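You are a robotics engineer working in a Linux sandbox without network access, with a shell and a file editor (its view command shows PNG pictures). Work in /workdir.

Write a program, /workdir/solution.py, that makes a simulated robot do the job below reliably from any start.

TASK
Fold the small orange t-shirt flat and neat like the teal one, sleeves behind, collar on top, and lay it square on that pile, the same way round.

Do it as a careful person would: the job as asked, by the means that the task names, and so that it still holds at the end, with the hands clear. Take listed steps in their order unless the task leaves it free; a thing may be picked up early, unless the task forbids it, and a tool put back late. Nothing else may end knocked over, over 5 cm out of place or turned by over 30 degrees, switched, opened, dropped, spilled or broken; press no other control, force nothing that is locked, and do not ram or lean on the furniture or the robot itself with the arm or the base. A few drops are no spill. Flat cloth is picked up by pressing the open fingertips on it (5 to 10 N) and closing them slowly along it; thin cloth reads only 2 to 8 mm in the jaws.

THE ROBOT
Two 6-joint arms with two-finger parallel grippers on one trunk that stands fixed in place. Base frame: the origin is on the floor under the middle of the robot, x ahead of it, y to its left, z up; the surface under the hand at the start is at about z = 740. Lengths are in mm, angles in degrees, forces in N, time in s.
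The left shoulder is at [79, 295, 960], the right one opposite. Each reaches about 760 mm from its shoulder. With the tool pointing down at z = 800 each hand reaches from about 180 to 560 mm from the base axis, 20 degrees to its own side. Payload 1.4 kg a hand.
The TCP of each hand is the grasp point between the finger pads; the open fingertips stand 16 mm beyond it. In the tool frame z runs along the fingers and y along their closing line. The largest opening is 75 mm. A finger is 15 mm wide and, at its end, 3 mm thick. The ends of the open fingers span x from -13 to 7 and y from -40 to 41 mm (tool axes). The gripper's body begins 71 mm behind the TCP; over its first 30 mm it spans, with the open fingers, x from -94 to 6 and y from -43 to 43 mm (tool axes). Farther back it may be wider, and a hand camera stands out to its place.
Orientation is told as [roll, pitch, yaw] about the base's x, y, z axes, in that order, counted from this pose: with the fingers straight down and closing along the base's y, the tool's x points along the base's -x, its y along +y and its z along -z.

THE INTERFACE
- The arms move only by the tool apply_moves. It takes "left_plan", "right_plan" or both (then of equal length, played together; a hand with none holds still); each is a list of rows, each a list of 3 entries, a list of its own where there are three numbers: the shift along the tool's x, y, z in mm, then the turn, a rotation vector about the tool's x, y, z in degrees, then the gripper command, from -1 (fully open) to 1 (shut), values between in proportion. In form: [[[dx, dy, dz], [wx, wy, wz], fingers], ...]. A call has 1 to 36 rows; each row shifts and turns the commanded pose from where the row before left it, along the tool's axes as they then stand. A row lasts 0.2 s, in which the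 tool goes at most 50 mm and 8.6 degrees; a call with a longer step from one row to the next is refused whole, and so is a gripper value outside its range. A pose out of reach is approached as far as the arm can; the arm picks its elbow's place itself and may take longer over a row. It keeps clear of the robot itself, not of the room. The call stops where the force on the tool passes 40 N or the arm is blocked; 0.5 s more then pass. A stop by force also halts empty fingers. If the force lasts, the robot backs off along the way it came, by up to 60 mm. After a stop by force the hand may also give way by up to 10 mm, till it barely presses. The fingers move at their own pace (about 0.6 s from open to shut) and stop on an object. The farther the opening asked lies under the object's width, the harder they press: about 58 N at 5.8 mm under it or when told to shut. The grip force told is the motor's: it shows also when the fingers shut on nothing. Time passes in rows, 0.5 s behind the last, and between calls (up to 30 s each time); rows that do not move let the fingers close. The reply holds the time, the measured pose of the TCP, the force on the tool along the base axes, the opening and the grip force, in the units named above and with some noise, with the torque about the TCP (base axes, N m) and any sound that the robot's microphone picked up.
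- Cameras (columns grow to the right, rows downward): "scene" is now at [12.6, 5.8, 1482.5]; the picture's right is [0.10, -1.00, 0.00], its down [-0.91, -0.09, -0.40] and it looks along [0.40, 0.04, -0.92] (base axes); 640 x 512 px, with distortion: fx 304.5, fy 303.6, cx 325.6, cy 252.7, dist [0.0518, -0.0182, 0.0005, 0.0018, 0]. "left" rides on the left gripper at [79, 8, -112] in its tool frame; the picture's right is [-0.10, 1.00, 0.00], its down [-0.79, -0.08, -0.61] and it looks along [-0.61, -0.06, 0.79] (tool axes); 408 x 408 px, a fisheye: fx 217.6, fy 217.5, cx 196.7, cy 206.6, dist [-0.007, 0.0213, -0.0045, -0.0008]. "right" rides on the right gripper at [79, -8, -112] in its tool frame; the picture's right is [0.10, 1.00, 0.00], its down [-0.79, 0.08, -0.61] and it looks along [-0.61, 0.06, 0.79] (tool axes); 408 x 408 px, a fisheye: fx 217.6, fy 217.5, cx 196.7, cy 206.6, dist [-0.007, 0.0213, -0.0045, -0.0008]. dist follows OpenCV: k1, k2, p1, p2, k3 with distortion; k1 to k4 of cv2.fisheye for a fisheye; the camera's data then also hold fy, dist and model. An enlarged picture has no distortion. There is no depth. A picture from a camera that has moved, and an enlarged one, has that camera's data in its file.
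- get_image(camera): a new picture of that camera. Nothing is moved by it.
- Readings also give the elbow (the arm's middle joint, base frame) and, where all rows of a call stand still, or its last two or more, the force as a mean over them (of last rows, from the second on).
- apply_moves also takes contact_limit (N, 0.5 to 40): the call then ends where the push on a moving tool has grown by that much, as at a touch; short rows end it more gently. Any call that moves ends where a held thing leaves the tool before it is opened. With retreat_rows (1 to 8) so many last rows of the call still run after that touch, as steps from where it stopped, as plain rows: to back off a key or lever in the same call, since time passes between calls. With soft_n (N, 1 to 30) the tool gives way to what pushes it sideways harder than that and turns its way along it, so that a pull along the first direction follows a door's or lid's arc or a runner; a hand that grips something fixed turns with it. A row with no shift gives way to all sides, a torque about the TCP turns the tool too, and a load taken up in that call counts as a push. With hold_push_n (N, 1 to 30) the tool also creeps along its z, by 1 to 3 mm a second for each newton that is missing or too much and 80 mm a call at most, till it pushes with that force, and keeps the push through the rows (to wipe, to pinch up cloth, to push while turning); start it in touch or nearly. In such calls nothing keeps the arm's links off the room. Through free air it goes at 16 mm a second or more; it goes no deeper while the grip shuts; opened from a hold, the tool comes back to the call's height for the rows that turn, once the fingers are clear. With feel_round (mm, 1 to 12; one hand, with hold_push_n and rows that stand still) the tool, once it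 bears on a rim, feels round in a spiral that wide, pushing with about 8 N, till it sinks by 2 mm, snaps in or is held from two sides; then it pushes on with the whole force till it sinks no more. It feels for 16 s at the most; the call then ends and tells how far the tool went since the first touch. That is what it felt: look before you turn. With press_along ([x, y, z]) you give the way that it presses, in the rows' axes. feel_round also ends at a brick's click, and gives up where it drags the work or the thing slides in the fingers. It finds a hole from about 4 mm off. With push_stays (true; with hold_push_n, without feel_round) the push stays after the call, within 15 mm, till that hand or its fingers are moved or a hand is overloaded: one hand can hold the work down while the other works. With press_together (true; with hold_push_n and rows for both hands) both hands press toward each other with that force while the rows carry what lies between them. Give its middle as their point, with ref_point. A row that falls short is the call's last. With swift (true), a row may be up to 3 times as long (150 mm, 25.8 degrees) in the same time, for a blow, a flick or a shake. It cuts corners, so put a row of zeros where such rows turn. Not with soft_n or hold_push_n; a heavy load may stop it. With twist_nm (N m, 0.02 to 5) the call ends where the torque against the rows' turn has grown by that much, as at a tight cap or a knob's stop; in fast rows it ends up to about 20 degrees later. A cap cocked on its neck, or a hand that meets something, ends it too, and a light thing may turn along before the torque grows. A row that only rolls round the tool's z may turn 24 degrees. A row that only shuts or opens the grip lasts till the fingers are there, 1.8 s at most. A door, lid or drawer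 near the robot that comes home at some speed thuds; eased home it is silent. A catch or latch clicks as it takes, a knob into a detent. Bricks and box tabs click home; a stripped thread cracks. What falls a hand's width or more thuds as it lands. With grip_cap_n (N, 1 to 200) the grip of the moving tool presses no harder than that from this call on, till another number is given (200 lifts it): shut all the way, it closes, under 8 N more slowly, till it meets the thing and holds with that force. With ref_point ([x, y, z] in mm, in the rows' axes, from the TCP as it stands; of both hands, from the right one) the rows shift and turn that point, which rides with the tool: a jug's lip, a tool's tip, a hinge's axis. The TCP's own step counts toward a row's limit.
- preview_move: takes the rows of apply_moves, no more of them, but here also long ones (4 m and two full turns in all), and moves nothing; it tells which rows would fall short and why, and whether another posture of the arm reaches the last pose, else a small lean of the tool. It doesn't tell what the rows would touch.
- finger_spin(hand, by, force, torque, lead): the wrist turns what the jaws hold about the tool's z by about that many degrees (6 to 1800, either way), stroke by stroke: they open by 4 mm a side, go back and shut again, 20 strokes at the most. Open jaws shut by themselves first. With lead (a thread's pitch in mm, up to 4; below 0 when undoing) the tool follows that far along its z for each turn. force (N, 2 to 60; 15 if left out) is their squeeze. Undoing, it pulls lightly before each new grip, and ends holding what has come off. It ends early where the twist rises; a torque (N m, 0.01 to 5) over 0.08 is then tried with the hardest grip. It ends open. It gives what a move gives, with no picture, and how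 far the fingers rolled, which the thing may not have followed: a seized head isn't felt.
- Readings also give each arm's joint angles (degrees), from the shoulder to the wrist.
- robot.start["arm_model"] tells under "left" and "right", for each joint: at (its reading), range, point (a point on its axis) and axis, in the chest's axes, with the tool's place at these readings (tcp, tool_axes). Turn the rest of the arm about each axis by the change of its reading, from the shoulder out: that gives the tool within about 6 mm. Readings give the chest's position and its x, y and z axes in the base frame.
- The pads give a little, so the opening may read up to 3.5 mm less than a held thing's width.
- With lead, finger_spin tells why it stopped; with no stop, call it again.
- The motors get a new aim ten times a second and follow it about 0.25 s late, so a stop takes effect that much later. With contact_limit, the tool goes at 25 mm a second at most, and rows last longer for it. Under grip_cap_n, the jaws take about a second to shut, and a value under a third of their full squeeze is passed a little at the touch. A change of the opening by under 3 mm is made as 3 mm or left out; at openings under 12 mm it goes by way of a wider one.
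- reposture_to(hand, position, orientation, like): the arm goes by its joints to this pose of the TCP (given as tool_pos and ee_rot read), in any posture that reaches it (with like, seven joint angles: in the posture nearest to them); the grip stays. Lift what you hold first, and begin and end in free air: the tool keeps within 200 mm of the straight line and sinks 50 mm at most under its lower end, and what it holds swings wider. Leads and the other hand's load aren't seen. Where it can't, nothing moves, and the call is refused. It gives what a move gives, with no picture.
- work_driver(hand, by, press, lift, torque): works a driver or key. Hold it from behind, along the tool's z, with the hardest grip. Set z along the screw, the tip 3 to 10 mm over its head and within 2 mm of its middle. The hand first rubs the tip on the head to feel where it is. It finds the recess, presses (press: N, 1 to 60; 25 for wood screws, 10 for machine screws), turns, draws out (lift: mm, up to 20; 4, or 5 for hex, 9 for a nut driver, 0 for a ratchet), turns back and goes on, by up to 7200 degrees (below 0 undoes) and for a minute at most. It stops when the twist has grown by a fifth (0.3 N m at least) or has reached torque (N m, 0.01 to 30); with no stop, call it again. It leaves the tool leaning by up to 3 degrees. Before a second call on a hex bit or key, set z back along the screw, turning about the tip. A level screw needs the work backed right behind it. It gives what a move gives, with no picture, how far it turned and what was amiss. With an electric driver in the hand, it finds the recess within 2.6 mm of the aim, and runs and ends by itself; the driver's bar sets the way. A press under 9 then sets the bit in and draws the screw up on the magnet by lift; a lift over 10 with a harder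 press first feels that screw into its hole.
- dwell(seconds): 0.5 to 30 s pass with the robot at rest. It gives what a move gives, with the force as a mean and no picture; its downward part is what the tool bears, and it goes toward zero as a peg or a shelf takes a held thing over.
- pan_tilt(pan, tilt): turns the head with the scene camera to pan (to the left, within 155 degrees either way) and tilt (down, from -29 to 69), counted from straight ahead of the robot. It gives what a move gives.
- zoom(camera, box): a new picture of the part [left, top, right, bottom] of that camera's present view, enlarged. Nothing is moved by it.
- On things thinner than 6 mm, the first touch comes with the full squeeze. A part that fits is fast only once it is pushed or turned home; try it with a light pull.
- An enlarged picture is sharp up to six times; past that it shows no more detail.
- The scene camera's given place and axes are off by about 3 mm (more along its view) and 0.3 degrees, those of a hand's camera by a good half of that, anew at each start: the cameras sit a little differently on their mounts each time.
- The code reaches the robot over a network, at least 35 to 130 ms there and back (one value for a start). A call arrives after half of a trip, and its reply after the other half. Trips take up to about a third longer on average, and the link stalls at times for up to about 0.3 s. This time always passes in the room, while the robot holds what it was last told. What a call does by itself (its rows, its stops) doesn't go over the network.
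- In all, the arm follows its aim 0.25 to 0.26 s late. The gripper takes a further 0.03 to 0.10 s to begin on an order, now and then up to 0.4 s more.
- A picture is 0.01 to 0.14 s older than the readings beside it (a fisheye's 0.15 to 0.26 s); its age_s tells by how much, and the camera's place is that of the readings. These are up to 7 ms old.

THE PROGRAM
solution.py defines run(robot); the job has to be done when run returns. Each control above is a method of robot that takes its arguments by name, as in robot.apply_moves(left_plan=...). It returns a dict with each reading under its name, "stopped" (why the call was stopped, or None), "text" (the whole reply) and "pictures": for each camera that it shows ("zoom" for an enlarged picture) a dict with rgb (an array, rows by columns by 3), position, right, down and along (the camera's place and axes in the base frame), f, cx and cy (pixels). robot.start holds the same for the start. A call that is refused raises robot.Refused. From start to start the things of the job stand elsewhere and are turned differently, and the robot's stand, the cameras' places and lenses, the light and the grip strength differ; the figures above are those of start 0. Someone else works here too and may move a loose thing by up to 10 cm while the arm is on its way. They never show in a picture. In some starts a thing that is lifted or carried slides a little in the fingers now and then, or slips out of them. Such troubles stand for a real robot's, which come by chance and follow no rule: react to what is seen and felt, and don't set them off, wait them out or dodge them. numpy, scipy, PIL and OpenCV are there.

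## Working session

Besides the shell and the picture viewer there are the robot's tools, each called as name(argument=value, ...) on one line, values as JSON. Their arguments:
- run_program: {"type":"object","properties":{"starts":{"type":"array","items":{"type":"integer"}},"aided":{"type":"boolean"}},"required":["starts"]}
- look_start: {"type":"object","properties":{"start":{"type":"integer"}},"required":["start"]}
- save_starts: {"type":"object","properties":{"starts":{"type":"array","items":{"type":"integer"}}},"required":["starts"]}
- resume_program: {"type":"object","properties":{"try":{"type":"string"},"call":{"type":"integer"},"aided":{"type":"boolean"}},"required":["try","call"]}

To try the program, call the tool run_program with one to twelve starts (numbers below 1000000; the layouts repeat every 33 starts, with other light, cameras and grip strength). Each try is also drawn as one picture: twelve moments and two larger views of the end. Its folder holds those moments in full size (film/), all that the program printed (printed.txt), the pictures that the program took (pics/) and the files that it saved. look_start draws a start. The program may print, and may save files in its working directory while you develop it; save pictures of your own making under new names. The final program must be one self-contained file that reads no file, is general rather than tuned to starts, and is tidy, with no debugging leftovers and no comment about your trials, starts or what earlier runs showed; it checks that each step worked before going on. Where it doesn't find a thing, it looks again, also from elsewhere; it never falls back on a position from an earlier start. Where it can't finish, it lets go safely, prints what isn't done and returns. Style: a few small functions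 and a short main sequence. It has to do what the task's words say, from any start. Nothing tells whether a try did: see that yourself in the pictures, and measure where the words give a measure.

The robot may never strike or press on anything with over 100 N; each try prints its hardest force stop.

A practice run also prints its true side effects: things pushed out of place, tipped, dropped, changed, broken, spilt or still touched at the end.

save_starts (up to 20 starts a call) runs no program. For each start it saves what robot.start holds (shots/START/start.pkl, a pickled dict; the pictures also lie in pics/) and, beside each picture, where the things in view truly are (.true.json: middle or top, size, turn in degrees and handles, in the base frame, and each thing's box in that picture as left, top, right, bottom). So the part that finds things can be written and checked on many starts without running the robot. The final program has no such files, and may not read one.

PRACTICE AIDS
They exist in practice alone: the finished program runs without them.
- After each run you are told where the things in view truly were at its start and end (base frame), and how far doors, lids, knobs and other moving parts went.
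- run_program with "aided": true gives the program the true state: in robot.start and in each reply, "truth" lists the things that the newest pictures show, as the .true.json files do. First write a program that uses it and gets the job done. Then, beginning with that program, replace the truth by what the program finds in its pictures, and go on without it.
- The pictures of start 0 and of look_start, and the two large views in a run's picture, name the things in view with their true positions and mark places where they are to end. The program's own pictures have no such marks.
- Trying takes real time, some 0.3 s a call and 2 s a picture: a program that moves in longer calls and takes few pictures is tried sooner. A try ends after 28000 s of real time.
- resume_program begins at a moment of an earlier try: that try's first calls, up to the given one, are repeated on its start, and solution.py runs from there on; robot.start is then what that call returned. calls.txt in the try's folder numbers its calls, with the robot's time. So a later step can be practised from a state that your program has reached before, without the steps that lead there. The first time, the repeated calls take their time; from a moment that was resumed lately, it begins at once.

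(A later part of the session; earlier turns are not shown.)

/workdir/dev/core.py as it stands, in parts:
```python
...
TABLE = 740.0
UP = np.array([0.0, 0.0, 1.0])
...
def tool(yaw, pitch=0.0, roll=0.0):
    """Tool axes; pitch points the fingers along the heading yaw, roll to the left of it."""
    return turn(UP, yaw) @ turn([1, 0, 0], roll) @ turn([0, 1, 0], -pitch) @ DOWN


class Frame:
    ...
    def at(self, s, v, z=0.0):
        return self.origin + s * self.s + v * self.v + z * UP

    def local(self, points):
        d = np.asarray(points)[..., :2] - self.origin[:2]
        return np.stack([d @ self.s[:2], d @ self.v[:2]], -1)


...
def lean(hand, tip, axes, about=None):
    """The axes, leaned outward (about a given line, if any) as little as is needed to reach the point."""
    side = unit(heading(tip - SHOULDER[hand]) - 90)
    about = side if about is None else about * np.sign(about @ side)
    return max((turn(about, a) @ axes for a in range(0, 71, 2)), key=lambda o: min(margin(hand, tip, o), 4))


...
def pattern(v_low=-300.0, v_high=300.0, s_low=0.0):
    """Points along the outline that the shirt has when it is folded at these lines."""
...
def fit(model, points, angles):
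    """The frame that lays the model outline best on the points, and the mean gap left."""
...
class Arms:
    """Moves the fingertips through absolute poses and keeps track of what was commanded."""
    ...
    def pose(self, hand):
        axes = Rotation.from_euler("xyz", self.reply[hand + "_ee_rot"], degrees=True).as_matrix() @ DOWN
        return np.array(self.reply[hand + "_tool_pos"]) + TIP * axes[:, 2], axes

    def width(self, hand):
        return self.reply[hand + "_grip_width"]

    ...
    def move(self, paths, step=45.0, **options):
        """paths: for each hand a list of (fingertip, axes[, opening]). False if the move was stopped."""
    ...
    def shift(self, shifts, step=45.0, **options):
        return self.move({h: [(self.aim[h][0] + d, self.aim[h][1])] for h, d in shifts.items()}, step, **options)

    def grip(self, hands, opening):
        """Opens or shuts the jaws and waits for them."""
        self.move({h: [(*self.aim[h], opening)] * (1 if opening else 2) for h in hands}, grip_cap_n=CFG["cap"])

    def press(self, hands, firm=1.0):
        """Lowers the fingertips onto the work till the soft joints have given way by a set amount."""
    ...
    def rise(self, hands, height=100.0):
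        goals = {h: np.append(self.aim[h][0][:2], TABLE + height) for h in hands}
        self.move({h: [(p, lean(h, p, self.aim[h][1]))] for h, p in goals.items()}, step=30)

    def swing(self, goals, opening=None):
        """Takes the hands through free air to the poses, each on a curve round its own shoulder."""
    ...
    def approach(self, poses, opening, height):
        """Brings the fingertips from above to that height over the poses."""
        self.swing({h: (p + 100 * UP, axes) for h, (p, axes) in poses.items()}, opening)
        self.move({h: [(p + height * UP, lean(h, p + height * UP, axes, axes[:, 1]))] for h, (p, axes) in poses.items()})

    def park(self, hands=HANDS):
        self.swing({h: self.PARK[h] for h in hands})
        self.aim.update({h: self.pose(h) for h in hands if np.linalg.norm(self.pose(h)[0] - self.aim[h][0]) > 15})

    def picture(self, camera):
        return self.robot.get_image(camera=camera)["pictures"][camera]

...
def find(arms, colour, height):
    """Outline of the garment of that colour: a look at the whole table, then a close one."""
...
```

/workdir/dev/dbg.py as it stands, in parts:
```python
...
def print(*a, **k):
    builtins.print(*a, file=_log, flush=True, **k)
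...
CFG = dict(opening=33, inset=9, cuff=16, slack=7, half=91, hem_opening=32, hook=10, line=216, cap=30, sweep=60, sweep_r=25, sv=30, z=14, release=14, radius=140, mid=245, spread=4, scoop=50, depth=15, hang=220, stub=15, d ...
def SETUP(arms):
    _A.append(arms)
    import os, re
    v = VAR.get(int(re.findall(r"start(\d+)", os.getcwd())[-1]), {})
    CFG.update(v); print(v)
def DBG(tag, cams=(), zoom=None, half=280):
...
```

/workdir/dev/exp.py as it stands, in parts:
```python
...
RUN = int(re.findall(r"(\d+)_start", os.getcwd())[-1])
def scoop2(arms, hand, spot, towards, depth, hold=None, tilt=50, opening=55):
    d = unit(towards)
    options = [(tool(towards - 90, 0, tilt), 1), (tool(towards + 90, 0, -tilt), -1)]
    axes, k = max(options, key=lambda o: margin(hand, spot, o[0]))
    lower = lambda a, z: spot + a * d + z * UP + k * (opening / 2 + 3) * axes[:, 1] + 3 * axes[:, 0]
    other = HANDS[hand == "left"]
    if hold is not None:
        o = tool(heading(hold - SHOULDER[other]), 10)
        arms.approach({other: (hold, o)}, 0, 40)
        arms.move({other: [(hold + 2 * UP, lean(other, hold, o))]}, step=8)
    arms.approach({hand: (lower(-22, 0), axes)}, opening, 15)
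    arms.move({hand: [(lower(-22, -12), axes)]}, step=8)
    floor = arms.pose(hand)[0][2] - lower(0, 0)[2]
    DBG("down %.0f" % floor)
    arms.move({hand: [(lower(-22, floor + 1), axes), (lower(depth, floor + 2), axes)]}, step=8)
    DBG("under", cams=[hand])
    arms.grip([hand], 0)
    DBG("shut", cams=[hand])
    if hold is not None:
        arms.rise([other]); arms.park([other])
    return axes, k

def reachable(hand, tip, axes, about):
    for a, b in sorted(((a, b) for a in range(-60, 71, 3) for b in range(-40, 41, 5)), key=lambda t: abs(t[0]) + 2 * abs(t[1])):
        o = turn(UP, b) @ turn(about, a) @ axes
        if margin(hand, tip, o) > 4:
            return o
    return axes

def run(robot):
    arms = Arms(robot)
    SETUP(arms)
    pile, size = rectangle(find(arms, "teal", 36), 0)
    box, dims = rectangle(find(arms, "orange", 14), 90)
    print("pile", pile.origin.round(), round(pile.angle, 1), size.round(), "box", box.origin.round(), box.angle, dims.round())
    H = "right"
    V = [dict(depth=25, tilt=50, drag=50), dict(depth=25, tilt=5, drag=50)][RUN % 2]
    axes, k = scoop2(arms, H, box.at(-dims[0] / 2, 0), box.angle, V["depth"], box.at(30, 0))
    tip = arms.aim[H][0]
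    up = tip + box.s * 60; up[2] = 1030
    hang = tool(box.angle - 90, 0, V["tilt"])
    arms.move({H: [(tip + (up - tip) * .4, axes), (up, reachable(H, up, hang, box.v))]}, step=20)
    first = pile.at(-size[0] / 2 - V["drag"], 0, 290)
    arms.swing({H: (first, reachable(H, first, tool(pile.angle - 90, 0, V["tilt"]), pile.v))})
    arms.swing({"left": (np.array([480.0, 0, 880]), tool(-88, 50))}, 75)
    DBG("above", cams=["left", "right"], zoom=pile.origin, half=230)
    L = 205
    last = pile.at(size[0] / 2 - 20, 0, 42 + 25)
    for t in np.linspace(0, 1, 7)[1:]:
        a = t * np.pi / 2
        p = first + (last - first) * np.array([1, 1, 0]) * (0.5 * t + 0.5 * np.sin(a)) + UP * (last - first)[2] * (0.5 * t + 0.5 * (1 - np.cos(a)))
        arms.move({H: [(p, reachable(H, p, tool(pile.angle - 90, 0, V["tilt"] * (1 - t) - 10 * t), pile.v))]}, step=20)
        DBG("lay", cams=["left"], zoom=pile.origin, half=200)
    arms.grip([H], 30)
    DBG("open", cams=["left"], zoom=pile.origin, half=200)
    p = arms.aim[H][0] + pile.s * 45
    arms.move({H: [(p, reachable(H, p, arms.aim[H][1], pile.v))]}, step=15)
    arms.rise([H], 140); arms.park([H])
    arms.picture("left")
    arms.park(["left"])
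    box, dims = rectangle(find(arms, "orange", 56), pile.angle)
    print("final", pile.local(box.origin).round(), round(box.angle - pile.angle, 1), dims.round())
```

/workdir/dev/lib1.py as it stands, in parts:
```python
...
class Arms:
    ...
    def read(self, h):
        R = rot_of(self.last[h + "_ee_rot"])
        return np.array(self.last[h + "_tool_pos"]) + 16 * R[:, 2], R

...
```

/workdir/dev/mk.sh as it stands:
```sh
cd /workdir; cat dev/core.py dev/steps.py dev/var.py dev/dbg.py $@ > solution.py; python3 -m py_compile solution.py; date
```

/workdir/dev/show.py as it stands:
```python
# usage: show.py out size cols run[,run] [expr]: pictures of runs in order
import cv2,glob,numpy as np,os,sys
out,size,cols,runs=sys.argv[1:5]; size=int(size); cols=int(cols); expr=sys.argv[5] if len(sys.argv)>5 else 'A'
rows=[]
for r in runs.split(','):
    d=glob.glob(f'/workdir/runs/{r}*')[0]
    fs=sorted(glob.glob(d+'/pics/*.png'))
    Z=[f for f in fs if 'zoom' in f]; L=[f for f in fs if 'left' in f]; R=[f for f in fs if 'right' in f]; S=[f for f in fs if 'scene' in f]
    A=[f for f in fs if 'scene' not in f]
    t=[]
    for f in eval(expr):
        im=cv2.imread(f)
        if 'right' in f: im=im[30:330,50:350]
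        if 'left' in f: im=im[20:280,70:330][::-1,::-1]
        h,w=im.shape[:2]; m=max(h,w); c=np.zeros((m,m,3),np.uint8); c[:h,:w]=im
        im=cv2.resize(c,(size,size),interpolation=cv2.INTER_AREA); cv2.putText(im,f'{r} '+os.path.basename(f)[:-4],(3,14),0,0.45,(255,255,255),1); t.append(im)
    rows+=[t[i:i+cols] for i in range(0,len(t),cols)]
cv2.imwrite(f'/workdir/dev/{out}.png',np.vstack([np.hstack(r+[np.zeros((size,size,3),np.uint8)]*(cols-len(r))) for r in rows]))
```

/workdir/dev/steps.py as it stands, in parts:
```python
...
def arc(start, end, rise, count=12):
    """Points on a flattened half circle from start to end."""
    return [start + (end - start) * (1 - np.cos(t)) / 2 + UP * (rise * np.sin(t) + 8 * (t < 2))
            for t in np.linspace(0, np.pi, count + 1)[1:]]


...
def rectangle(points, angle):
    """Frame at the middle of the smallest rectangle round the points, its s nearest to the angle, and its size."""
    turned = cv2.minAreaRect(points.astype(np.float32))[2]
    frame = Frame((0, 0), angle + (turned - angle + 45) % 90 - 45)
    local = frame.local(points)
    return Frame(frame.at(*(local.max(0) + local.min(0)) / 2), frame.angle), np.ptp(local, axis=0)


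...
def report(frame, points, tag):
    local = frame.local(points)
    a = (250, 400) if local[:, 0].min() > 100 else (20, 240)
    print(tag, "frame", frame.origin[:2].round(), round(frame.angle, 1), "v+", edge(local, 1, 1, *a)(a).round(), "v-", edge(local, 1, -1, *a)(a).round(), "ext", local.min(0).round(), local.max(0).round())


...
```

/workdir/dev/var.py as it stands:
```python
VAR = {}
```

```bash
cd /workdir; cat runs/01[6-7]*/log.txt | cut -c1-200; cd dev;  python3 show.py a 250 9 016,017 "L+Z[3:]"
```

```text
{}
pile [ 444. -382.  740.] 25.0 [218. 190.] box [348. 133. 740.] 88.8982925415039 [226. 196.]
down 4 t=145/63 | l [351 159 748] e[ 2 -4  6] F[0 0 2] w0.0 | r [341  15 767] e[-2 -3 16] F[-3 -6  9] w54.2
  stopped: stopped in row 9 (right hand): the force on the tool passed its limit at 40 N (the readings are from after the stop); th []
under t=147/78 | l [351 159 748] e[ 2 -4  6] F[0 0 2] w0.0 | r [347  40 770] e[0 0 0] F[1 1 0] w54.5
shut t=150/100 | l [351 159 749] e[ 2 -4  7] F[0 0 2] w0.0 | r [346  40 770] e[0 0 0] F[0 0 0] w0.0
above t=165/132 | l [477   1 891] e[-3  1 11] F[-4  2  0] w75.0 | r [ 300 -450 1027] e[ 0 -1 -3] F[ 0 -1  1] w0.0
lay t=167/136 | l [478   1 891] e[-2  1 11] F[-2  0  0] w75.0 | r [ 345 -424 1009] e[-2  2  1] F[ 0 -1  0] w0.0
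lay t=168/140 | l [478   1 891] e[-2  1 11] F[-2  0  0] w75.0 | r [ 391 -404  978] e[-2  1  0] F[-1  0 -1] w0.0
lay t=169/143 | l [478   0 891] e[-2  0 11] F[-2  1  0] w75.0 | r [ 433 -385  943] e[-2  1  1] F[-3  0 -1] w0.0
lay t=171/147 | l [478   0 891] e[-2  0 11] F[-2  1  0] w75.0 | r [ 470 -369  902] e[-2  0  2] F[-1  0  0] w0.0
lay t=172/150 | l [478   0 891] e[-2  0 11] F[-2  0 -1] w75.0 | r [ 500 -355  858] e[-1  0  3] F[-3  1  0] w0.0
lay t=173/154 | l [478   1 891] e[-2  1 11] F[-2  0  1] w75.0 | r [ 524 -345  810] e[ 0 -1  3] F[-5  0  0] w0.0
open t=175/157 | l [478   0 891] e[-2  0 11] F[-1  0  0] w75.0 | r [ 524 -345  810] e[ 0 -1  3] F[-3  0  0] w30.0
final [111. 508.] -26.7 [185. 212.]
{}
pile [ 444. -382.  740.] 25.0 [218. 190.] box [348. 133. 740.] 88.8982925415039 [226. 196.]
down 4 t=145/53 | l [351 159 749] e[ 2 -4  7] F[-1  0  3] w0.0 | r [342  15 767] e[-2 -3 16] F[-2 -6 10] w54.2
  stopped: stopped in row 8 (right hand): the force on the tool passed its limit at 40 N (the readings are from after the stop); th []
under t=147/66 | l [351 159 749] e[ 2 -4  7] F[0 0 1] w0.0 | r [346  31 770] e[0 0 0] F[ 0  0 -1] w54.5
shut t=150/83 | l [351 159 749] e[ 2 -4  7] F[0 0 2] w0.0 | r [346  32 770] e[-1  0  0] F[0 0 1] w0.0
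above t=165/110 | l [477   1 891] e[-3  1 11] F[-3  1  0] w75.0 | r [ 302 -451 1028] e[ 2 -2 -2] F[ 1 -1  2] w0.0
lay t=166/114 | l [477   1 891] e[-3  1 11] F[-2  1  0] w75.0 | r [ 346 -427 1007] e[-1  0 -1] F[-2  1 -1] w0.0
lay t=167/117 | l [477   1 891] e[-3  1 11] F[-2  1  1] w75.0 | r [ 390 -406  978] e[-3 -1  0] F[-3  1  0] w0.0
lay t=169/121 | l [477   1 891] e[-3  1 11] F[-2  1 -1] w75.0 | r [ 432 -386  942] e[-3  0  1] F[-3  0 -1] w0.0
lay t=170/125 | l [477   1 891] e[-3  1 11] F[-2  0  1] w75.0 | r [ 469 -370  902] e[-2 -1  2] F[-5  0 -1] w0.0
lay t=172/128 | l [477   1 891] e[-3  1 11] F[-3  0  0] w75.0 | r [ 501 -357  858] e[-1 -2  3] F[-1 -1  0] w0.0
lay t=173/131 | l [477   0 891] e[-3  0 11] F[-2  1  0] w75.0 | r [ 523 -347  810] e[-1 -2  3] F[-3  0  0] w0.0
open t=174/135 | l [477   0 891] e[-3  0 11] F[-3  1  1] w75.0 | r [ 523 -346  808] e[-2 -2  1] F[-2  0  0] w30.0
final [110. 508.] -26.7 [185. 212.]
```

View /workdir/dev/a.png

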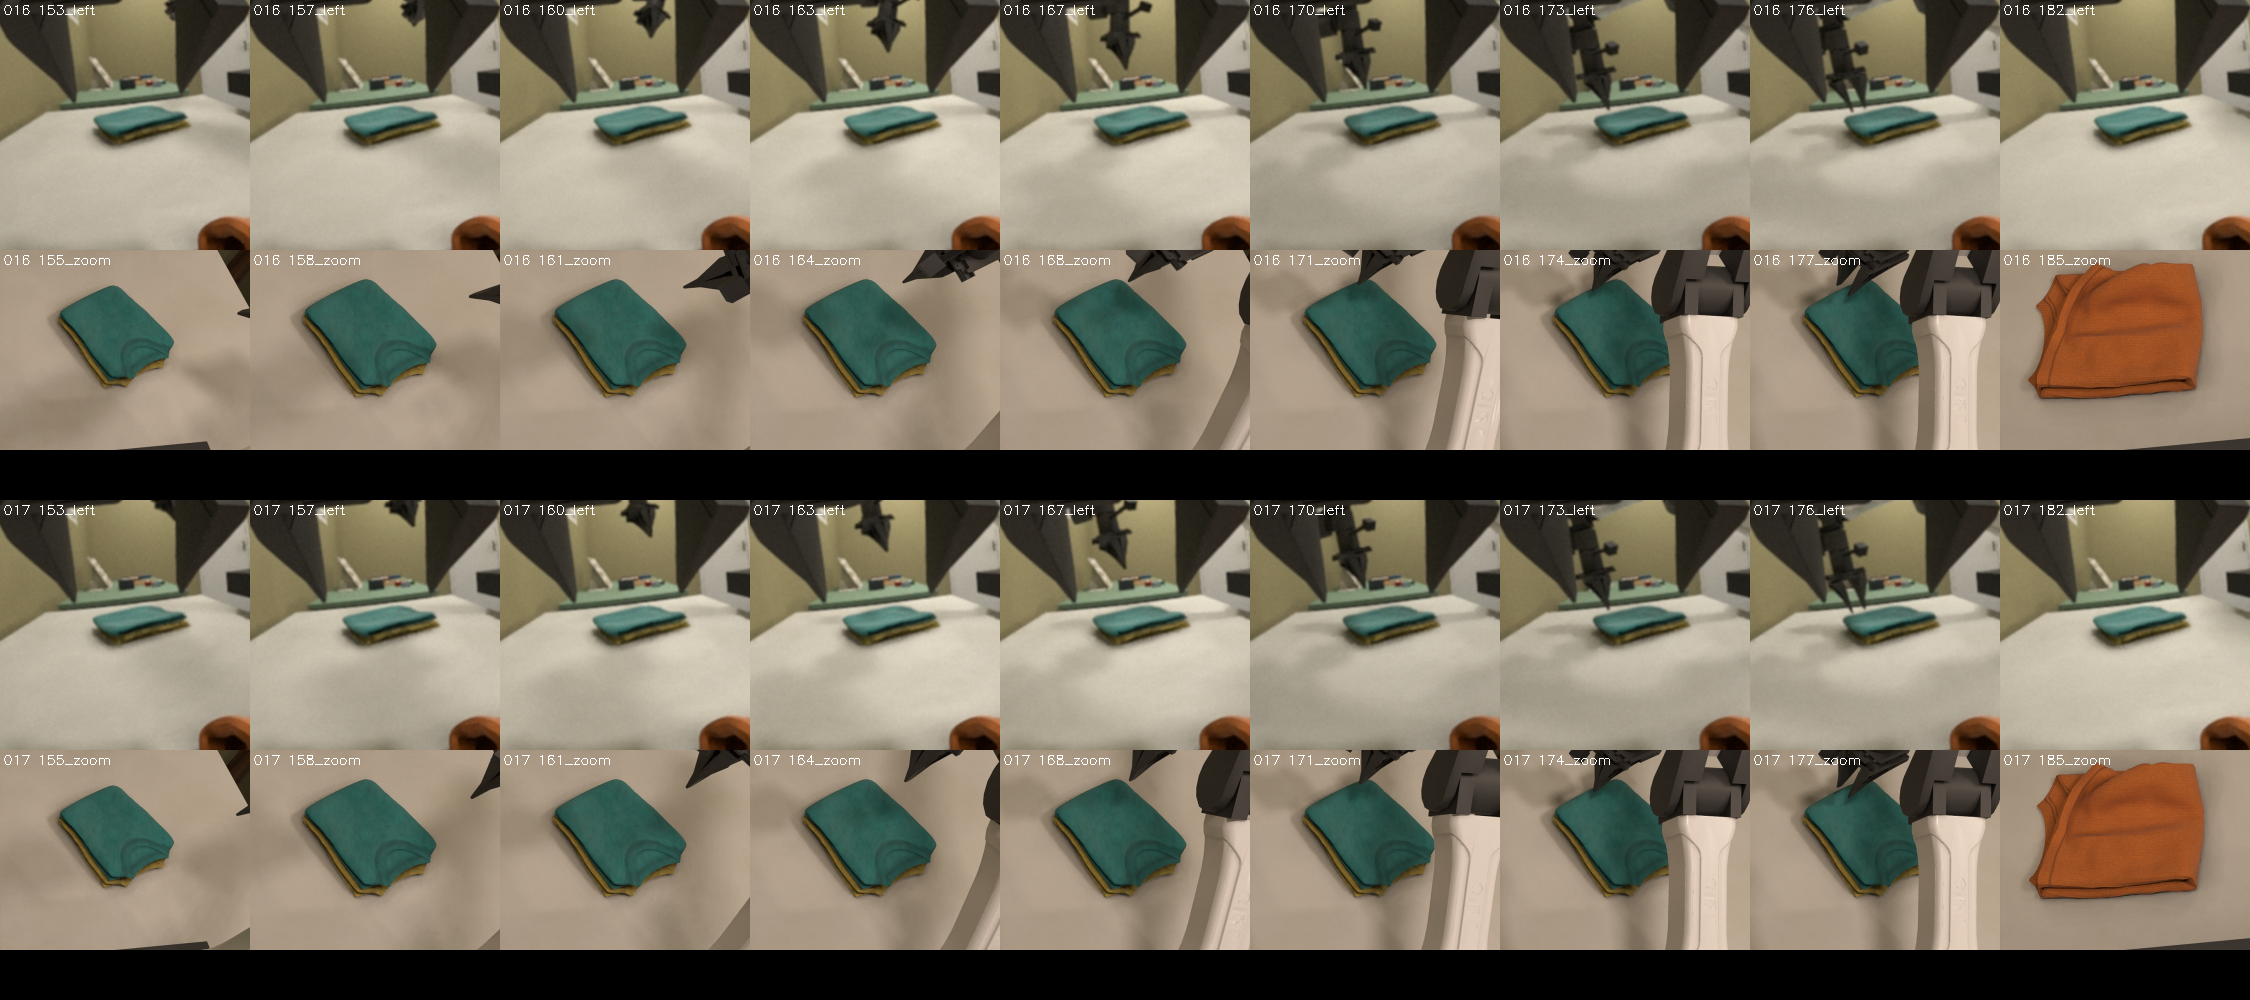

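```bash
cd /workdir/dev; python3 - <<'E'
s=open('exp.py').read()
s=s.replace('''    arms.move({hand: [(lower(-22, floor + 1), axes), (lower(depth, floor + 2), axes)]}, step=8)
''','''    lift = np.zeros(3)
    for a in (-22, -10, 2, depth / 2 + 1, depth):
        goal = lower(a, floor + 6)
        arms.move({hand: [(goal + lift, axes)]}, step=8)
        lift += 0.6 * (goal - arms.pose(hand)[0]) * UP
        DBG("in %.0f" % a)
''').replace('''    tip = arms.aim[H][0]
    up =''','''    if arms.width(H) < 1.5: return
    tip = arms.aim[H][0]
    up =''')
open('exp.py','w').write(s)
E
bash mk.sh dev/exp.py
```

```text
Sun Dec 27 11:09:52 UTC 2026
```

resume_program(try="012_start0", call=106)

```text
start 0: the program ran to its end; ended at 188 s after 54 calls; force stops 0; side effects: none; picture: runs/018_start0/film.png
truly, at the start (base frame, mm): small orange t-shirt middle [445.0, 68.0, 742.0], its own corners (two of the hem, then the upper outer ends) [[697.0, 201.0, 742.0], [652.0, -129.0, 742.0], [297.0, -167.0, 743.0], [366.0, 333.0, 743.0]], the middle of its top edge [244.0, 95.0, 742.0], 100% lying open; folded teal t-shirt middle [449.0, -390.0, 771.0], turned 114.0 degrees; folded yellow t-shirt middle [436.0, -386.0, 750.0], turned 112.0 degrees
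truly, at the end (base frame, mm): small orange t-shirt middle [429.0, -371.0, 803.0], its own corners (two of the hem, then the upper outer ends) [[378.0, -431.0, 783.0], [406.0, -374.0, 785.0], [372.0, -421.0, 804.0], [391.0, -347.0, 783.0]], the middle of its top edge [349.0, -375.0, 783.0], 25% lying open; folded teal t-shirt middle [449.0, -390.0, 771.0], turned 114.0 degrees; folded yellow t-shirt middle [436.0, -386.0, 750.0], turned 112.0 degrees
```

resume_program(try="012_start0", call=106)

```text
start 0: the program ran to its end; ended at 188 s after 54 calls; force stops 0; side effects: none; picture: runs/019_start0/film.png
truly, at the start (base frame, mm): small orange t-shirt middle [445.0, 68.0, 742.0], its own corners (two of the hem, then the upper outer ends) [[697.0, 201.0, 742.0], [652.0, -129.0, 742.0], [297.0, -167.0, 743.0], [366.0, 333.0, 743.0]], the middle of its top edge [244.0, 95.0, 742.0], 100% lying open; folded teal t-shirt middle [449.0, -390.0, 771.0], turned 114.0 degrees; folded yellow t-shirt middle [436.0, -386.0, 750.0], turned 112.0 degrees
truly, at the end (base frame, mm): small orange t-shirt middle [426.0, -387.0, 800.0], its own corners (two of the hem, then the upper outer ends) [[383.0, -437.0, 783.0], [383.0, -355.0, 783.0], [360.0, -429.0, 788.0], [363.0, -403.0, 782.0]], the middle of its top edge [308.0, -367.0, 783.0], 25% lying open; folded teal t-shirt middle [449.0, -390.0, 771.0], turned 114.0 degrees; folded yellow t-shirt middle [436.0, -386.0, 750.0], turned 112.0 degrees
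```

```bash
cd /workdir; cat runs/01[8-9]*/log.txt | cut -c1-200 | sed 's/| l [^|]*//' | grep -v ^lay; cd dev;  python3 show.py a 230 9 018,019 "L+Z[3:]"
```

```text
{}
pile [ 444. -382.  740.] 25.0 [218. 190.] box [348. 133. 740.] 88.8982925415039 [226. 196.]
down 4 t=145/57 | r [342  15 767] e[-2 -3 16] F[-3 -6 10] w54.2
in -22 t=146/63 | r [342  14 769] e[-2 -3 -4] F[ 1  0 -1] w54.5
in -10 t=147/68 | r [342  18 769] e[ -1 -12  -7] F[ 0 -3  0] w54.5
in 2 t=148/73 | r [340  35 773] e[-4 -7 -5] F[0 0 0] w54.5
in 14 t=149/79 | r [342  48 778] e[-2 -5 -1] F[-1  0  1] w54.5
in 25 t=150/84 | r [341  58 775] e[-3 -6 -1] F[-1 -1  1] w54.5
under t=150/84 | r [341  58 775] e[-3 -6 -1] F[-1 -1  1] w54.5
shut t=154/107 | r [343  60 774] e[-1 -5 -2] F[-1 -1  0] w3.5
above t=168/188 | r [ 297 -454 1030] e[-3 -4  0] F[ 0 -1  0] w3.5
open t=178/258 | r [ 523 -349  813] e[-1 -4  6] F[-2 -1  0] w30.5
final [-12.  11.] -10.0 [254. 187.]
{}
pile [ 444. -382.  740.] 25.0 [218. 190.] box [348. 133. 740.] 88.8982925415039 [226. 196.]
down 4 t=145/59 | r [341  15 767] e[-2 -3 16] F[-2 -7 10] w54.2
in -22 t=146/65 | r [342  15 769] e[-2 -3 -4] F[ 1  1 -1] w54.5
in -10 t=147/70 | r [342  18 769] e[ -1 -11  -6] F[ 0  0 -1] w54.5
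in 2 t=148/75 | r [339  35 772] e[-4 -6 -5] F[ 0  0 -1] w54.5
in 14 t=149/79 | r [341  48 777] e[-2 -6 -1] F[ 0 -2  1] w54.5
in 25 t=150/84 | r [342  58 774] e[-2 -6 -2] F[-1  0  1] w54.5
under t=150/84 | r [342  58 774] e[-2 -6 -2] F[-1  0  1] w54.5
shut t=154/105 | r [343  59 775] e[-1 -6 -1] F[-2 -1  1] w3.5
above t=168/175 | r [ 300 -451 1031] e[ 0 -2  1] F[ 0 -1  0] w3.5
open t=178/246 | r [ 522 -349  811] e[-2 -5  4] F[-3  0  0] w30.5
final [-18.  -1.] 10.7 [257. 209.]
```

View /workdir/dev/a.png

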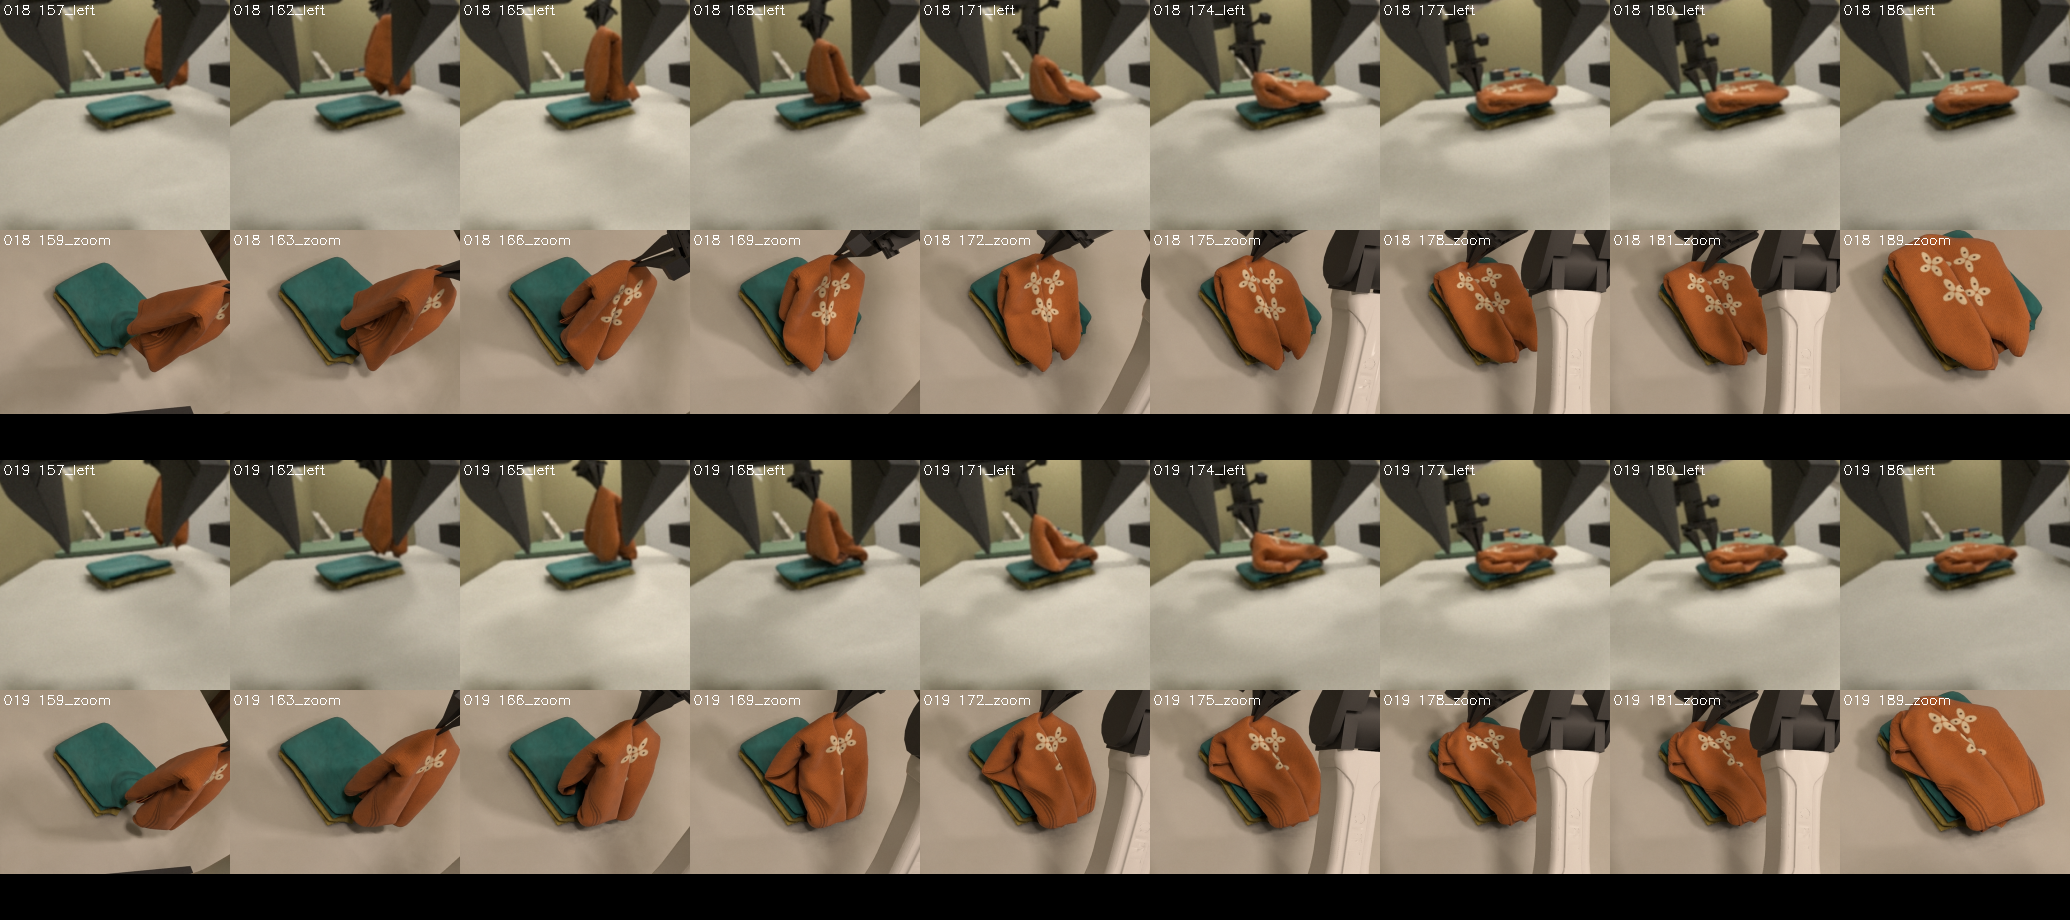

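```bash
cd /workdir/dev; cp exp.py exp_t1.py; python3 - <<'E'
s=open('exp.py').read()
i=s.index('def run')
s=s[:i]+'''def run(robot):
    arms = Arms(robot)
    SETUP(arms)
    half = CFG["half"]
    points = find(arms, "orange", 7)
    frame, gap = fit(pattern(-half, half), points, [90]); report(frame, points, "strip")
    opening = [33, 52][RUN % 2]
    hand, line = "left", 218
    s = 435 - 9 - opening / 2
    axes = tool(frame.angle - 90)
    start = frame.at(s, 0) + 3 * axes[:, 0]
    arms.approach({hand: (start, axes)}, opening, 25)
    arms.press([hand]); DBG("pressed", cams=[hand])
    arms.grip([hand], 0)
    arms.shift({hand: UP * (TABLE + 18 - arms.aim[hand][0][2])})
    end = frame.at(2 * line - s + opening / 2, 0, 26) + 3 * axes[:, 0]
    path = [(p, lean(hand, p, axes)) for p in arc(start, end, 0.7 * (s - line), 20)]
    DBG("lifted", cams=[hand])
    for a, b in ((0, 7), (7, 12), (12, 16), (16, 20)):
        arms.move({hand: path[a:b]}); DBG("arc", zoom=frame.at(150, 0), half=220)
    arms.grip([hand], 14)
    p = arms.aim[hand][0] - frame.s * 60
    arms.move({hand: [(p, lean(hand, p, arms.aim[hand][1]))]}, step=15)
    DBG("swept", cams=["left"])
    arms.rise([hand]); arms.park([hand])
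    box, dims = rectangle(find(arms, "orange", 14), 90)
    print("box", box.origin.round(), box.angle, dims.round())
'''
open('exp.py','w').write(s)
E
sed -i "s/if 'left' in f: im=im\[20:280,70:330\]\[::-1,::-1\]/if 'left' in f: im=im[20:310,55:345][::-1,::-1]/" show.py
bash mk.sh dev/exp.py
```

```text
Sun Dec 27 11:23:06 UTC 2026
```

resume_program(try="011_start0", call=74)

```text
start 0: the program ran to its end; ended at 126 s after 25 calls; force stops 0; side effects: none; picture: runs/020_start0/film.png
truly, at the start (base frame, mm): small orange t-shirt middle [445.0, 68.0, 742.0], its own corners (two of the hem, then the upper outer ends) [[697.0, 201.0, 742.0], [652.0, -129.0, 742.0], [297.0, -167.0, 743.0], [366.0, 333.0, 743.0]], the middle of its top edge [244.0, 95.0, 742.0], 100% lying open; folded teal t-shirt middle [449.0, -390.0, 771.0], turned 114.0 degrees; folded yellow t-shirt middle [436.0, -386.0, 750.0], turned 112.0 degrees
truly, at the end (base frame, mm): small orange t-shirt middle [347.0, -53.0, 756.0], its own corners (two of the hem, then the upper outer ends) [[387.0, -177.0, 769.0], [298.0, -173.0, 764.0], [396.0, -46.0, 753.0], [353.0, -37.0, 745.0]], the middle of its top edge [340.0, -135.0, 749.0], 27% lying open; folded teal t-shirt middle [449.0, -390.0, 771.0], turned 114.0 degrees; folded yellow t-shirt middle [436.0, -386.0, 750.0], turned 112.0 degrees
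```

resume_program(try="011_start0", call=74)

```text
start 0: the program ran to its end; ended at 126 s after 25 calls; force stops 0; side effects: none; picture: runs/021_start0/film.png
truly, at the start (base frame, mm): small orange t-shirt middle [445.0, 68.0, 742.0], its own corners (two of the hem, then the upper outer ends) [[697.0, 201.0, 742.0], [652.0, -129.0, 742.0], [297.0, -167.0, 743.0], [366.0, 333.0, 743.0]], the middle of its top edge [244.0, 95.0, 742.0], 100% lying open; folded teal t-shirt middle [449.0, -390.0, 771.0], turned 114.0 degrees; folded yellow t-shirt middle [436.0, -386.0, 750.0], turned 112.0 degrees
truly, at the end (base frame, mm): small orange t-shirt middle [350.0, -53.0, 756.0], its own corners (two of the hem, then the upper outer ends) [[389.0, -166.0, 770.0], [309.0, -162.0, 768.0], [405.0, -80.0, 755.0], [355.0, -42.0, 745.0]], the middle of its top edge [340.0, -126.0, 752.0], 27% lying open; folded teal t-shirt middle [449.0, -390.0, 771.0], turned 114.0 degrees; folded yellow t-shirt middle [436.0, -386.0, 750.0], turned 112.0 degrees
```

```bash
cd /workdir; cat runs/02[0-1]*/log.txt | cut -c1-200; cd dev;  python3 show.py a 330 4 020,021 "L+Z[2:]"
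```

```text
{}
strip frame [ 343. -187.] 89.9 v+ [88. 91.] v- [-88. -90.] ext [  1. -91.] [444.  91.]
pressed t=107/21 | l [342 225 741] e[ 2  2 13] F[ 0  0 10] w32.5
lifted t=110/55 | l [335 228 753] e[-6  5 -5] F[ 0 -1 -1] w1.8
arc t=112/76 | l [341 126 876] e[1 3 1] F[-2  2  0] w1.8
arc t=114/93 | l [339 -14 894] e[-1  3  1] F[-3  3 -2] w1.8
arc t=116/107 | l [ 342 -105  846] e[2 4 3] F[-4  4  0] w1.8
arc t=117/123 | l [ 344 -141  773] e[4 3 7] F[0 0 1] w1.8
swept t=120/148 | l [ 341 -200  770] e[1 3 4] F[-2  5  0] w13.8
box [342. -66. 740.] 90.0 [224. 189.]
{}
strip frame [ 343. -187.] 89.9 v+ [88. 91.] v- [-88. -90.] ext [  1. -91.] [444.  91.]
pressed t=106/23 | l [342 215 743] e[ 2  2 13] F[0 0 9] w51.5
lifted t=111/84 | l [335 212 753] e[-5 -1 -5] F[ 1 -2 -1] w3.0
arc t=113/109 | l [339 123 869] e[-1  2  1] F[-2  2 -1] w3.0
arc t=115/127 | l [339  -5 887] e[-1  3  1] F[-3  3 -2] w3.0
arc t=117/144 | l [341 -90 839] e[1 3 0] F[ 2 -2  0] w3.0
arc t=118/160 | l [ 343 -124  773] e[3 1 7] F[ 1 -1  0] w3.0
swept t=120/185 | l [ 340 -179  760] e[ 0  6 -6] F[ 3 -4 -1] w14.0
box [345. -58. 740.] 92.21965551376343 [217. 196.]
```

View /workdir/dev/a.png

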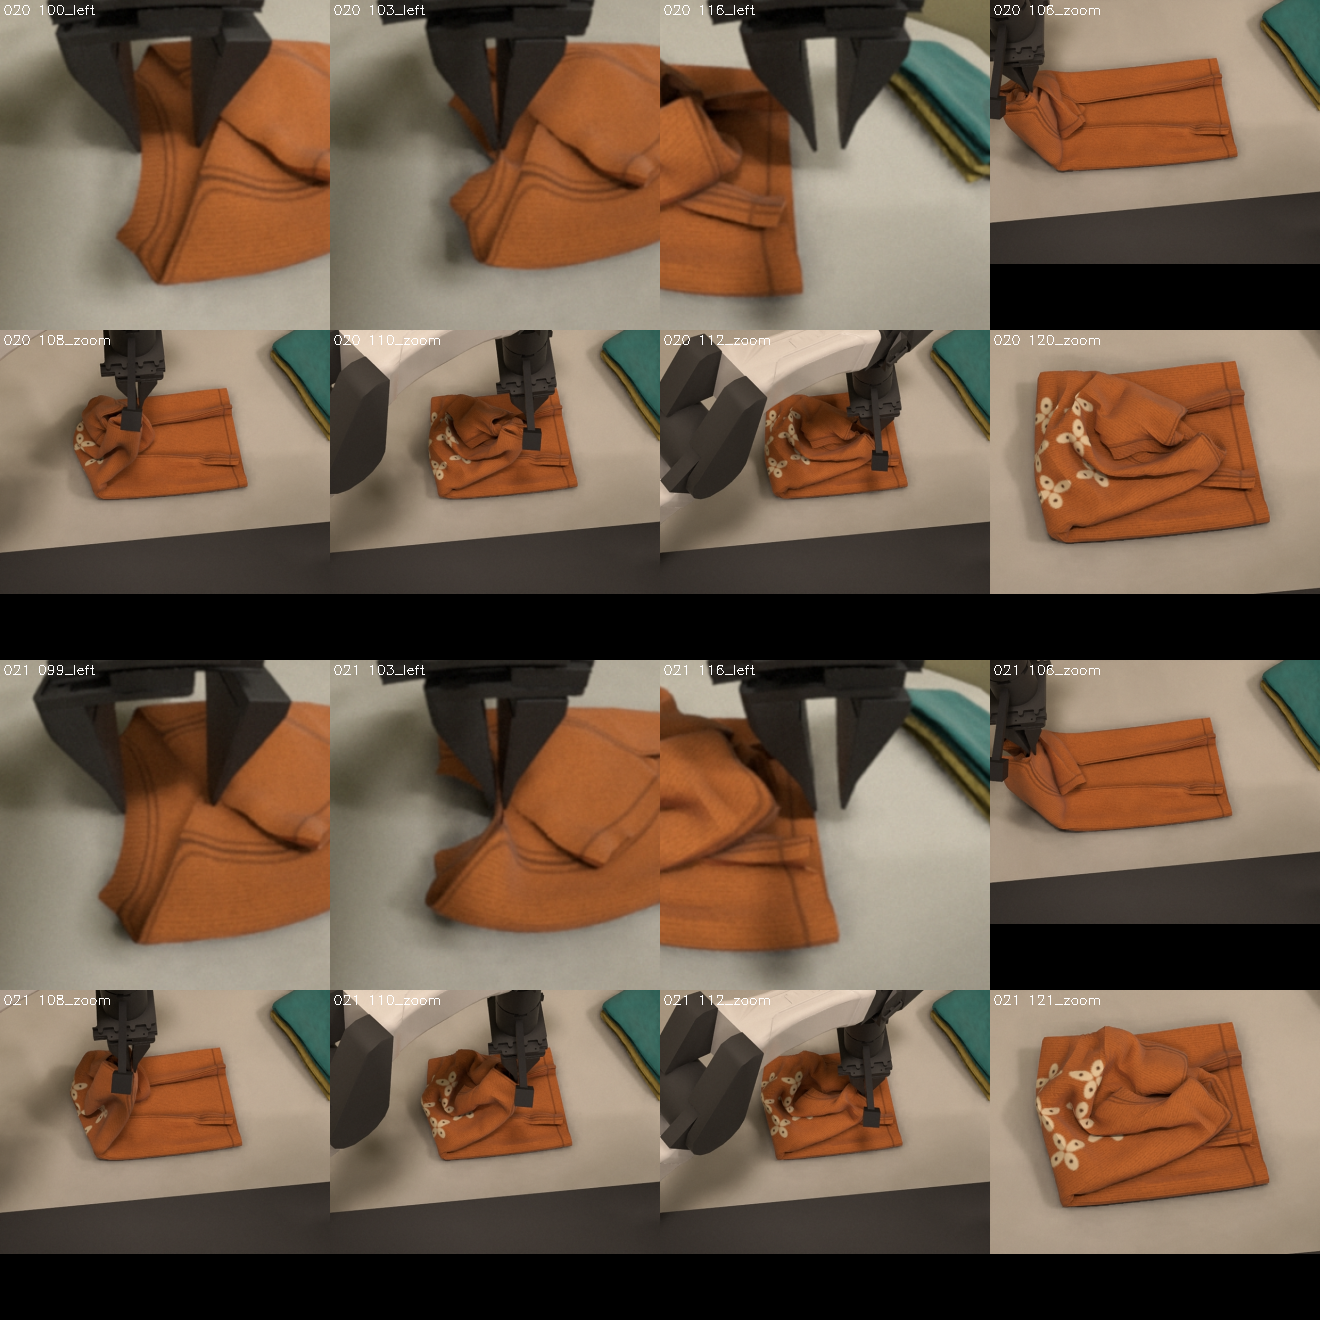

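```bash
cd /workdir/dev; python3 - <<'E'
s=open('exp.py').read()
i=s.index('def run')
s=s[:i]+'''def run(robot):
    arms = Arms(robot)
    SETUP(arms)
    pile, size = rectangle(find(arms, "teal", 36), 0)
    box, dims = rectangle(find(arms, "orange", 14), 90)
    H = "right"
    V = [dict(v=68, h=75), dict(v=0, h=85)][RUN % 2]
    axes, k = scoop2(arms, H, box.at(-dims[0] / 2, V["v"]), box.angle, 25, box.at(30, 0))
    if arms.width(H) < 1.5: return
    tip = arms.aim[H][0]
    way = np.array([(tip[0], tip[1]), (tip[0] + 20, -60), (410, -170), (430, -270), (445, -340), (455, -410), (465, -480), (468, -500)])
    for i, w in enumerate(way[1:]):
        p = np.append(w, TABLE + (V["h"] if i < 6 else 60))
        a = -8 * (i + 1) * bool(V["v"])
        arms.move({H: [(p, reachable(H, p, tool(box.angle - 90 - a * 0.7, 0, 50), box.v))]}, step=20)
        if i == 2: arms.swing({"left": (np.array([560.0, -20, 880]), tool(-108, 50))}, 75)
        DBG("drag", cams=["left"] if i >= 2 else [], zoom=p + [0, 90, 0], half=220)
    arms.grip([H], 40)
    p = arms.aim[H][0] - box.s * 45
    arms.move({H: [(p, reachable(H, p, arms.aim[H][1], pile.v))]}, step=15)
    arms.rise([H], 140); arms.park([H])
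    arms.picture("left")
    arms.park(["left"])
    box, dims = rectangle(find(arms, "orange", 56), pile.angle)
    print("final", pile.local(box.origin).round(), round(box.angle - pile.angle, 1), dims.round())
'''
open('exp.py','w').write(s)
E
bash mk.sh dev/exp.py
```

```text
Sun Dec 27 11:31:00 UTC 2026
```

resume_program(try="012_start0", call=106)

```text
start 0: the program ran to its end; ended at 186 s after 48 calls; force stops 0; side effects: none; picture: runs/022_start0/film.png
truly, at the start (base frame, mm): small orange t-shirt middle [445.0, 68.0, 742.0], its own corners (two of the hem, then the upper outer ends) [[697.0, 201.0, 742.0], [652.0, -129.0, 742.0], [297.0, -167.0, 743.0], [366.0, 333.0, 743.0]], the middle of its top edge [244.0, 95.0, 742.0], 100% lying open; folded teal t-shirt middle [449.0, -390.0, 771.0], turned 114.0 degrees; folded yellow t-shirt middle [436.0, -386.0, 750.0], turned 112.0 degrees
truly, at the end (base frame, mm): small orange t-shirt middle [508.0, -342.0, 782.0], its own corners (two of the hem, then the upper outer ends) [[551.0, -269.0, 758.0], [458.0, -276.0, 755.0], [541.0, -300.0, 777.0], [446.0, -333.0, 794.0]], the middle of its top edge [439.0, -251.0, 742.0], 26% lying open; folded teal t-shirt middle [445.0, -413.0, 771.0], turned 101.0 degrees; folded yellow t-shirt middle [435.0, -399.0, 750.0], turned 106.0 degrees
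```

resume_program(try="012_start0", call=106)

```text
start 0: the program ran to its end; ended at 186 s after 48 calls; force stops 0; side effects: none; picture: runs/023_start0/film.png
truly, at the start (base frame, mm): small orange t-shirt middle [445.0, 68.0, 742.0], its own corners (two of the hem, then the upper outer ends) [[697.0, 201.0, 742.0], [652.0, -129.0, 742.0], [297.0, -167.0, 743.0], [366.0, 333.0, 743.0]], the middle of its top edge [244.0, 95.0, 742.0], 100% lying open; folded teal t-shirt middle [449.0, -390.0, 771.0], turned 114.0 degrees; folded yellow t-shirt middle [436.0, -386.0, 750.0], turned 112.0 degrees
truly, at the end (base frame, mm): small orange t-shirt middle [443.0, -409.0, 794.0], its own corners (two of the hem, then the upper outer ends) [[495.0, -338.0, 794.0], [392.0, -323.0, 787.0], [481.0, -369.0, 795.0], [380.0, -394.0, 792.0]], the middle of its top edge [390.0, -300.0, 769.0], 27% lying open; folded teal t-shirt middle [450.0, -391.0, 771.0], turned 113.0 degrees; folded yellow t-shirt middle [436.0, -386.0, 750.0], turned 112.0 degrees
```

```bash
cd /workdir; cat runs/02[2-3]*/log.txt | cut -c1-200 | sed 's/| l [^|]*//' | grep -v "^in"; cd dev;  python3 show.py a 250 8 022,023 "Z[3:]+L"
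```

```text
{}
down 5 t=146/92 | r [274  14 768] e[-1 -5 17] F[ -1 -11  15] w54.2
under t=151/144 | r [273  60 774] e[-3 -6 -2] F[-1 -1  1] w54.5
shut t=154/174 | r [276  62 775] e[ 0 -4 -2] F[0 0 0] w6.2
drag t=159/242 | r [291 -66 806] e[-5 -6 -9] F[ 0  0 -1] w6.2
drag t=161/271 | r [ 407 -172  817] e[-3 -2  2] F[-2  1  0] w6.2
drag t=168/340 | r [ 428 -271  819] e[-2 -1  4] F[-1  1  0] w6.2
drag t=170/358 | r [ 442 -343  819] e[-3 -3  4] F[-2  0  0] w6.2
drag t=171/383 | r [ 454 -413  819] e[-1 -3  4] F[-4  5  0] w6.2
  stopped: None ['right hand out of reach, approached as far as the arm can: row 2 (row 2: joint 4 at its end (1 is at the shoulder); short by 5.0 mm and 6.0 degrees)']
drag t=172/398 | r [ 469 -428  814] e[0 0 0] F[-4  4  0] w6.2
  stopped: None ['right hand out of reach, approached as far as the arm can: row 1 (row 1: joint 4 at its end (1 is at the shoulder); short by 5.0 mm and 6.0 degrees)']
drag t=174/411 | r [ 468 -428  813] e[0 0 0] F[-4  3 -1] w6.2
  stopped: None ["right hand out of reach, approached as far as the arm can: row 1 (row 1: the arm can't take that pose from this posture; short by 0.0 mm and 5.0 degrees)"]
final [64. 43.] 7.6 [176. 259.]
{}
down 4 t=145/88 | r [341  14 767] e[-2 -3 16] F[-2 -5 10] w54.2
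under t=150/134 | r [342  58 774] e[-2 -6 -1] F[-1 -1  1] w54.5
shut t=154/172 | r [344  60 774] e[-1 -5 -1] F[-1 -1  0] w3.5
drag t=160/231 | r [359 -65 815] e[ -6  -5 -10] F[ 0  0 -2] w3.5
drag t=162/248 | r [ 407 -174  823] e[-3 -4 -2] F[-1  0  0] w3.5
drag t=168/308 | r [ 429 -272  828] e[-1 -2  3] F[-2  0  0] w3.5
drag t=170/325 | r [ 445 -341  829] e[ 0 -1  4] F[-4  2  0] w3.5
drag t=172/340 | r [ 455 -410  830] e[0 0 5] F[ 1 -1  0] w3.5
drag t=173/355 | r [ 463 -478  829] e[-2  2  4] F[-1  1  0] w3.5
drag t=174/368 | r [ 469 -499  810] e[ 1  1 10] F[0 1 0] w3.5
final [-8.  1.] -3.5 [195. 263.]
```

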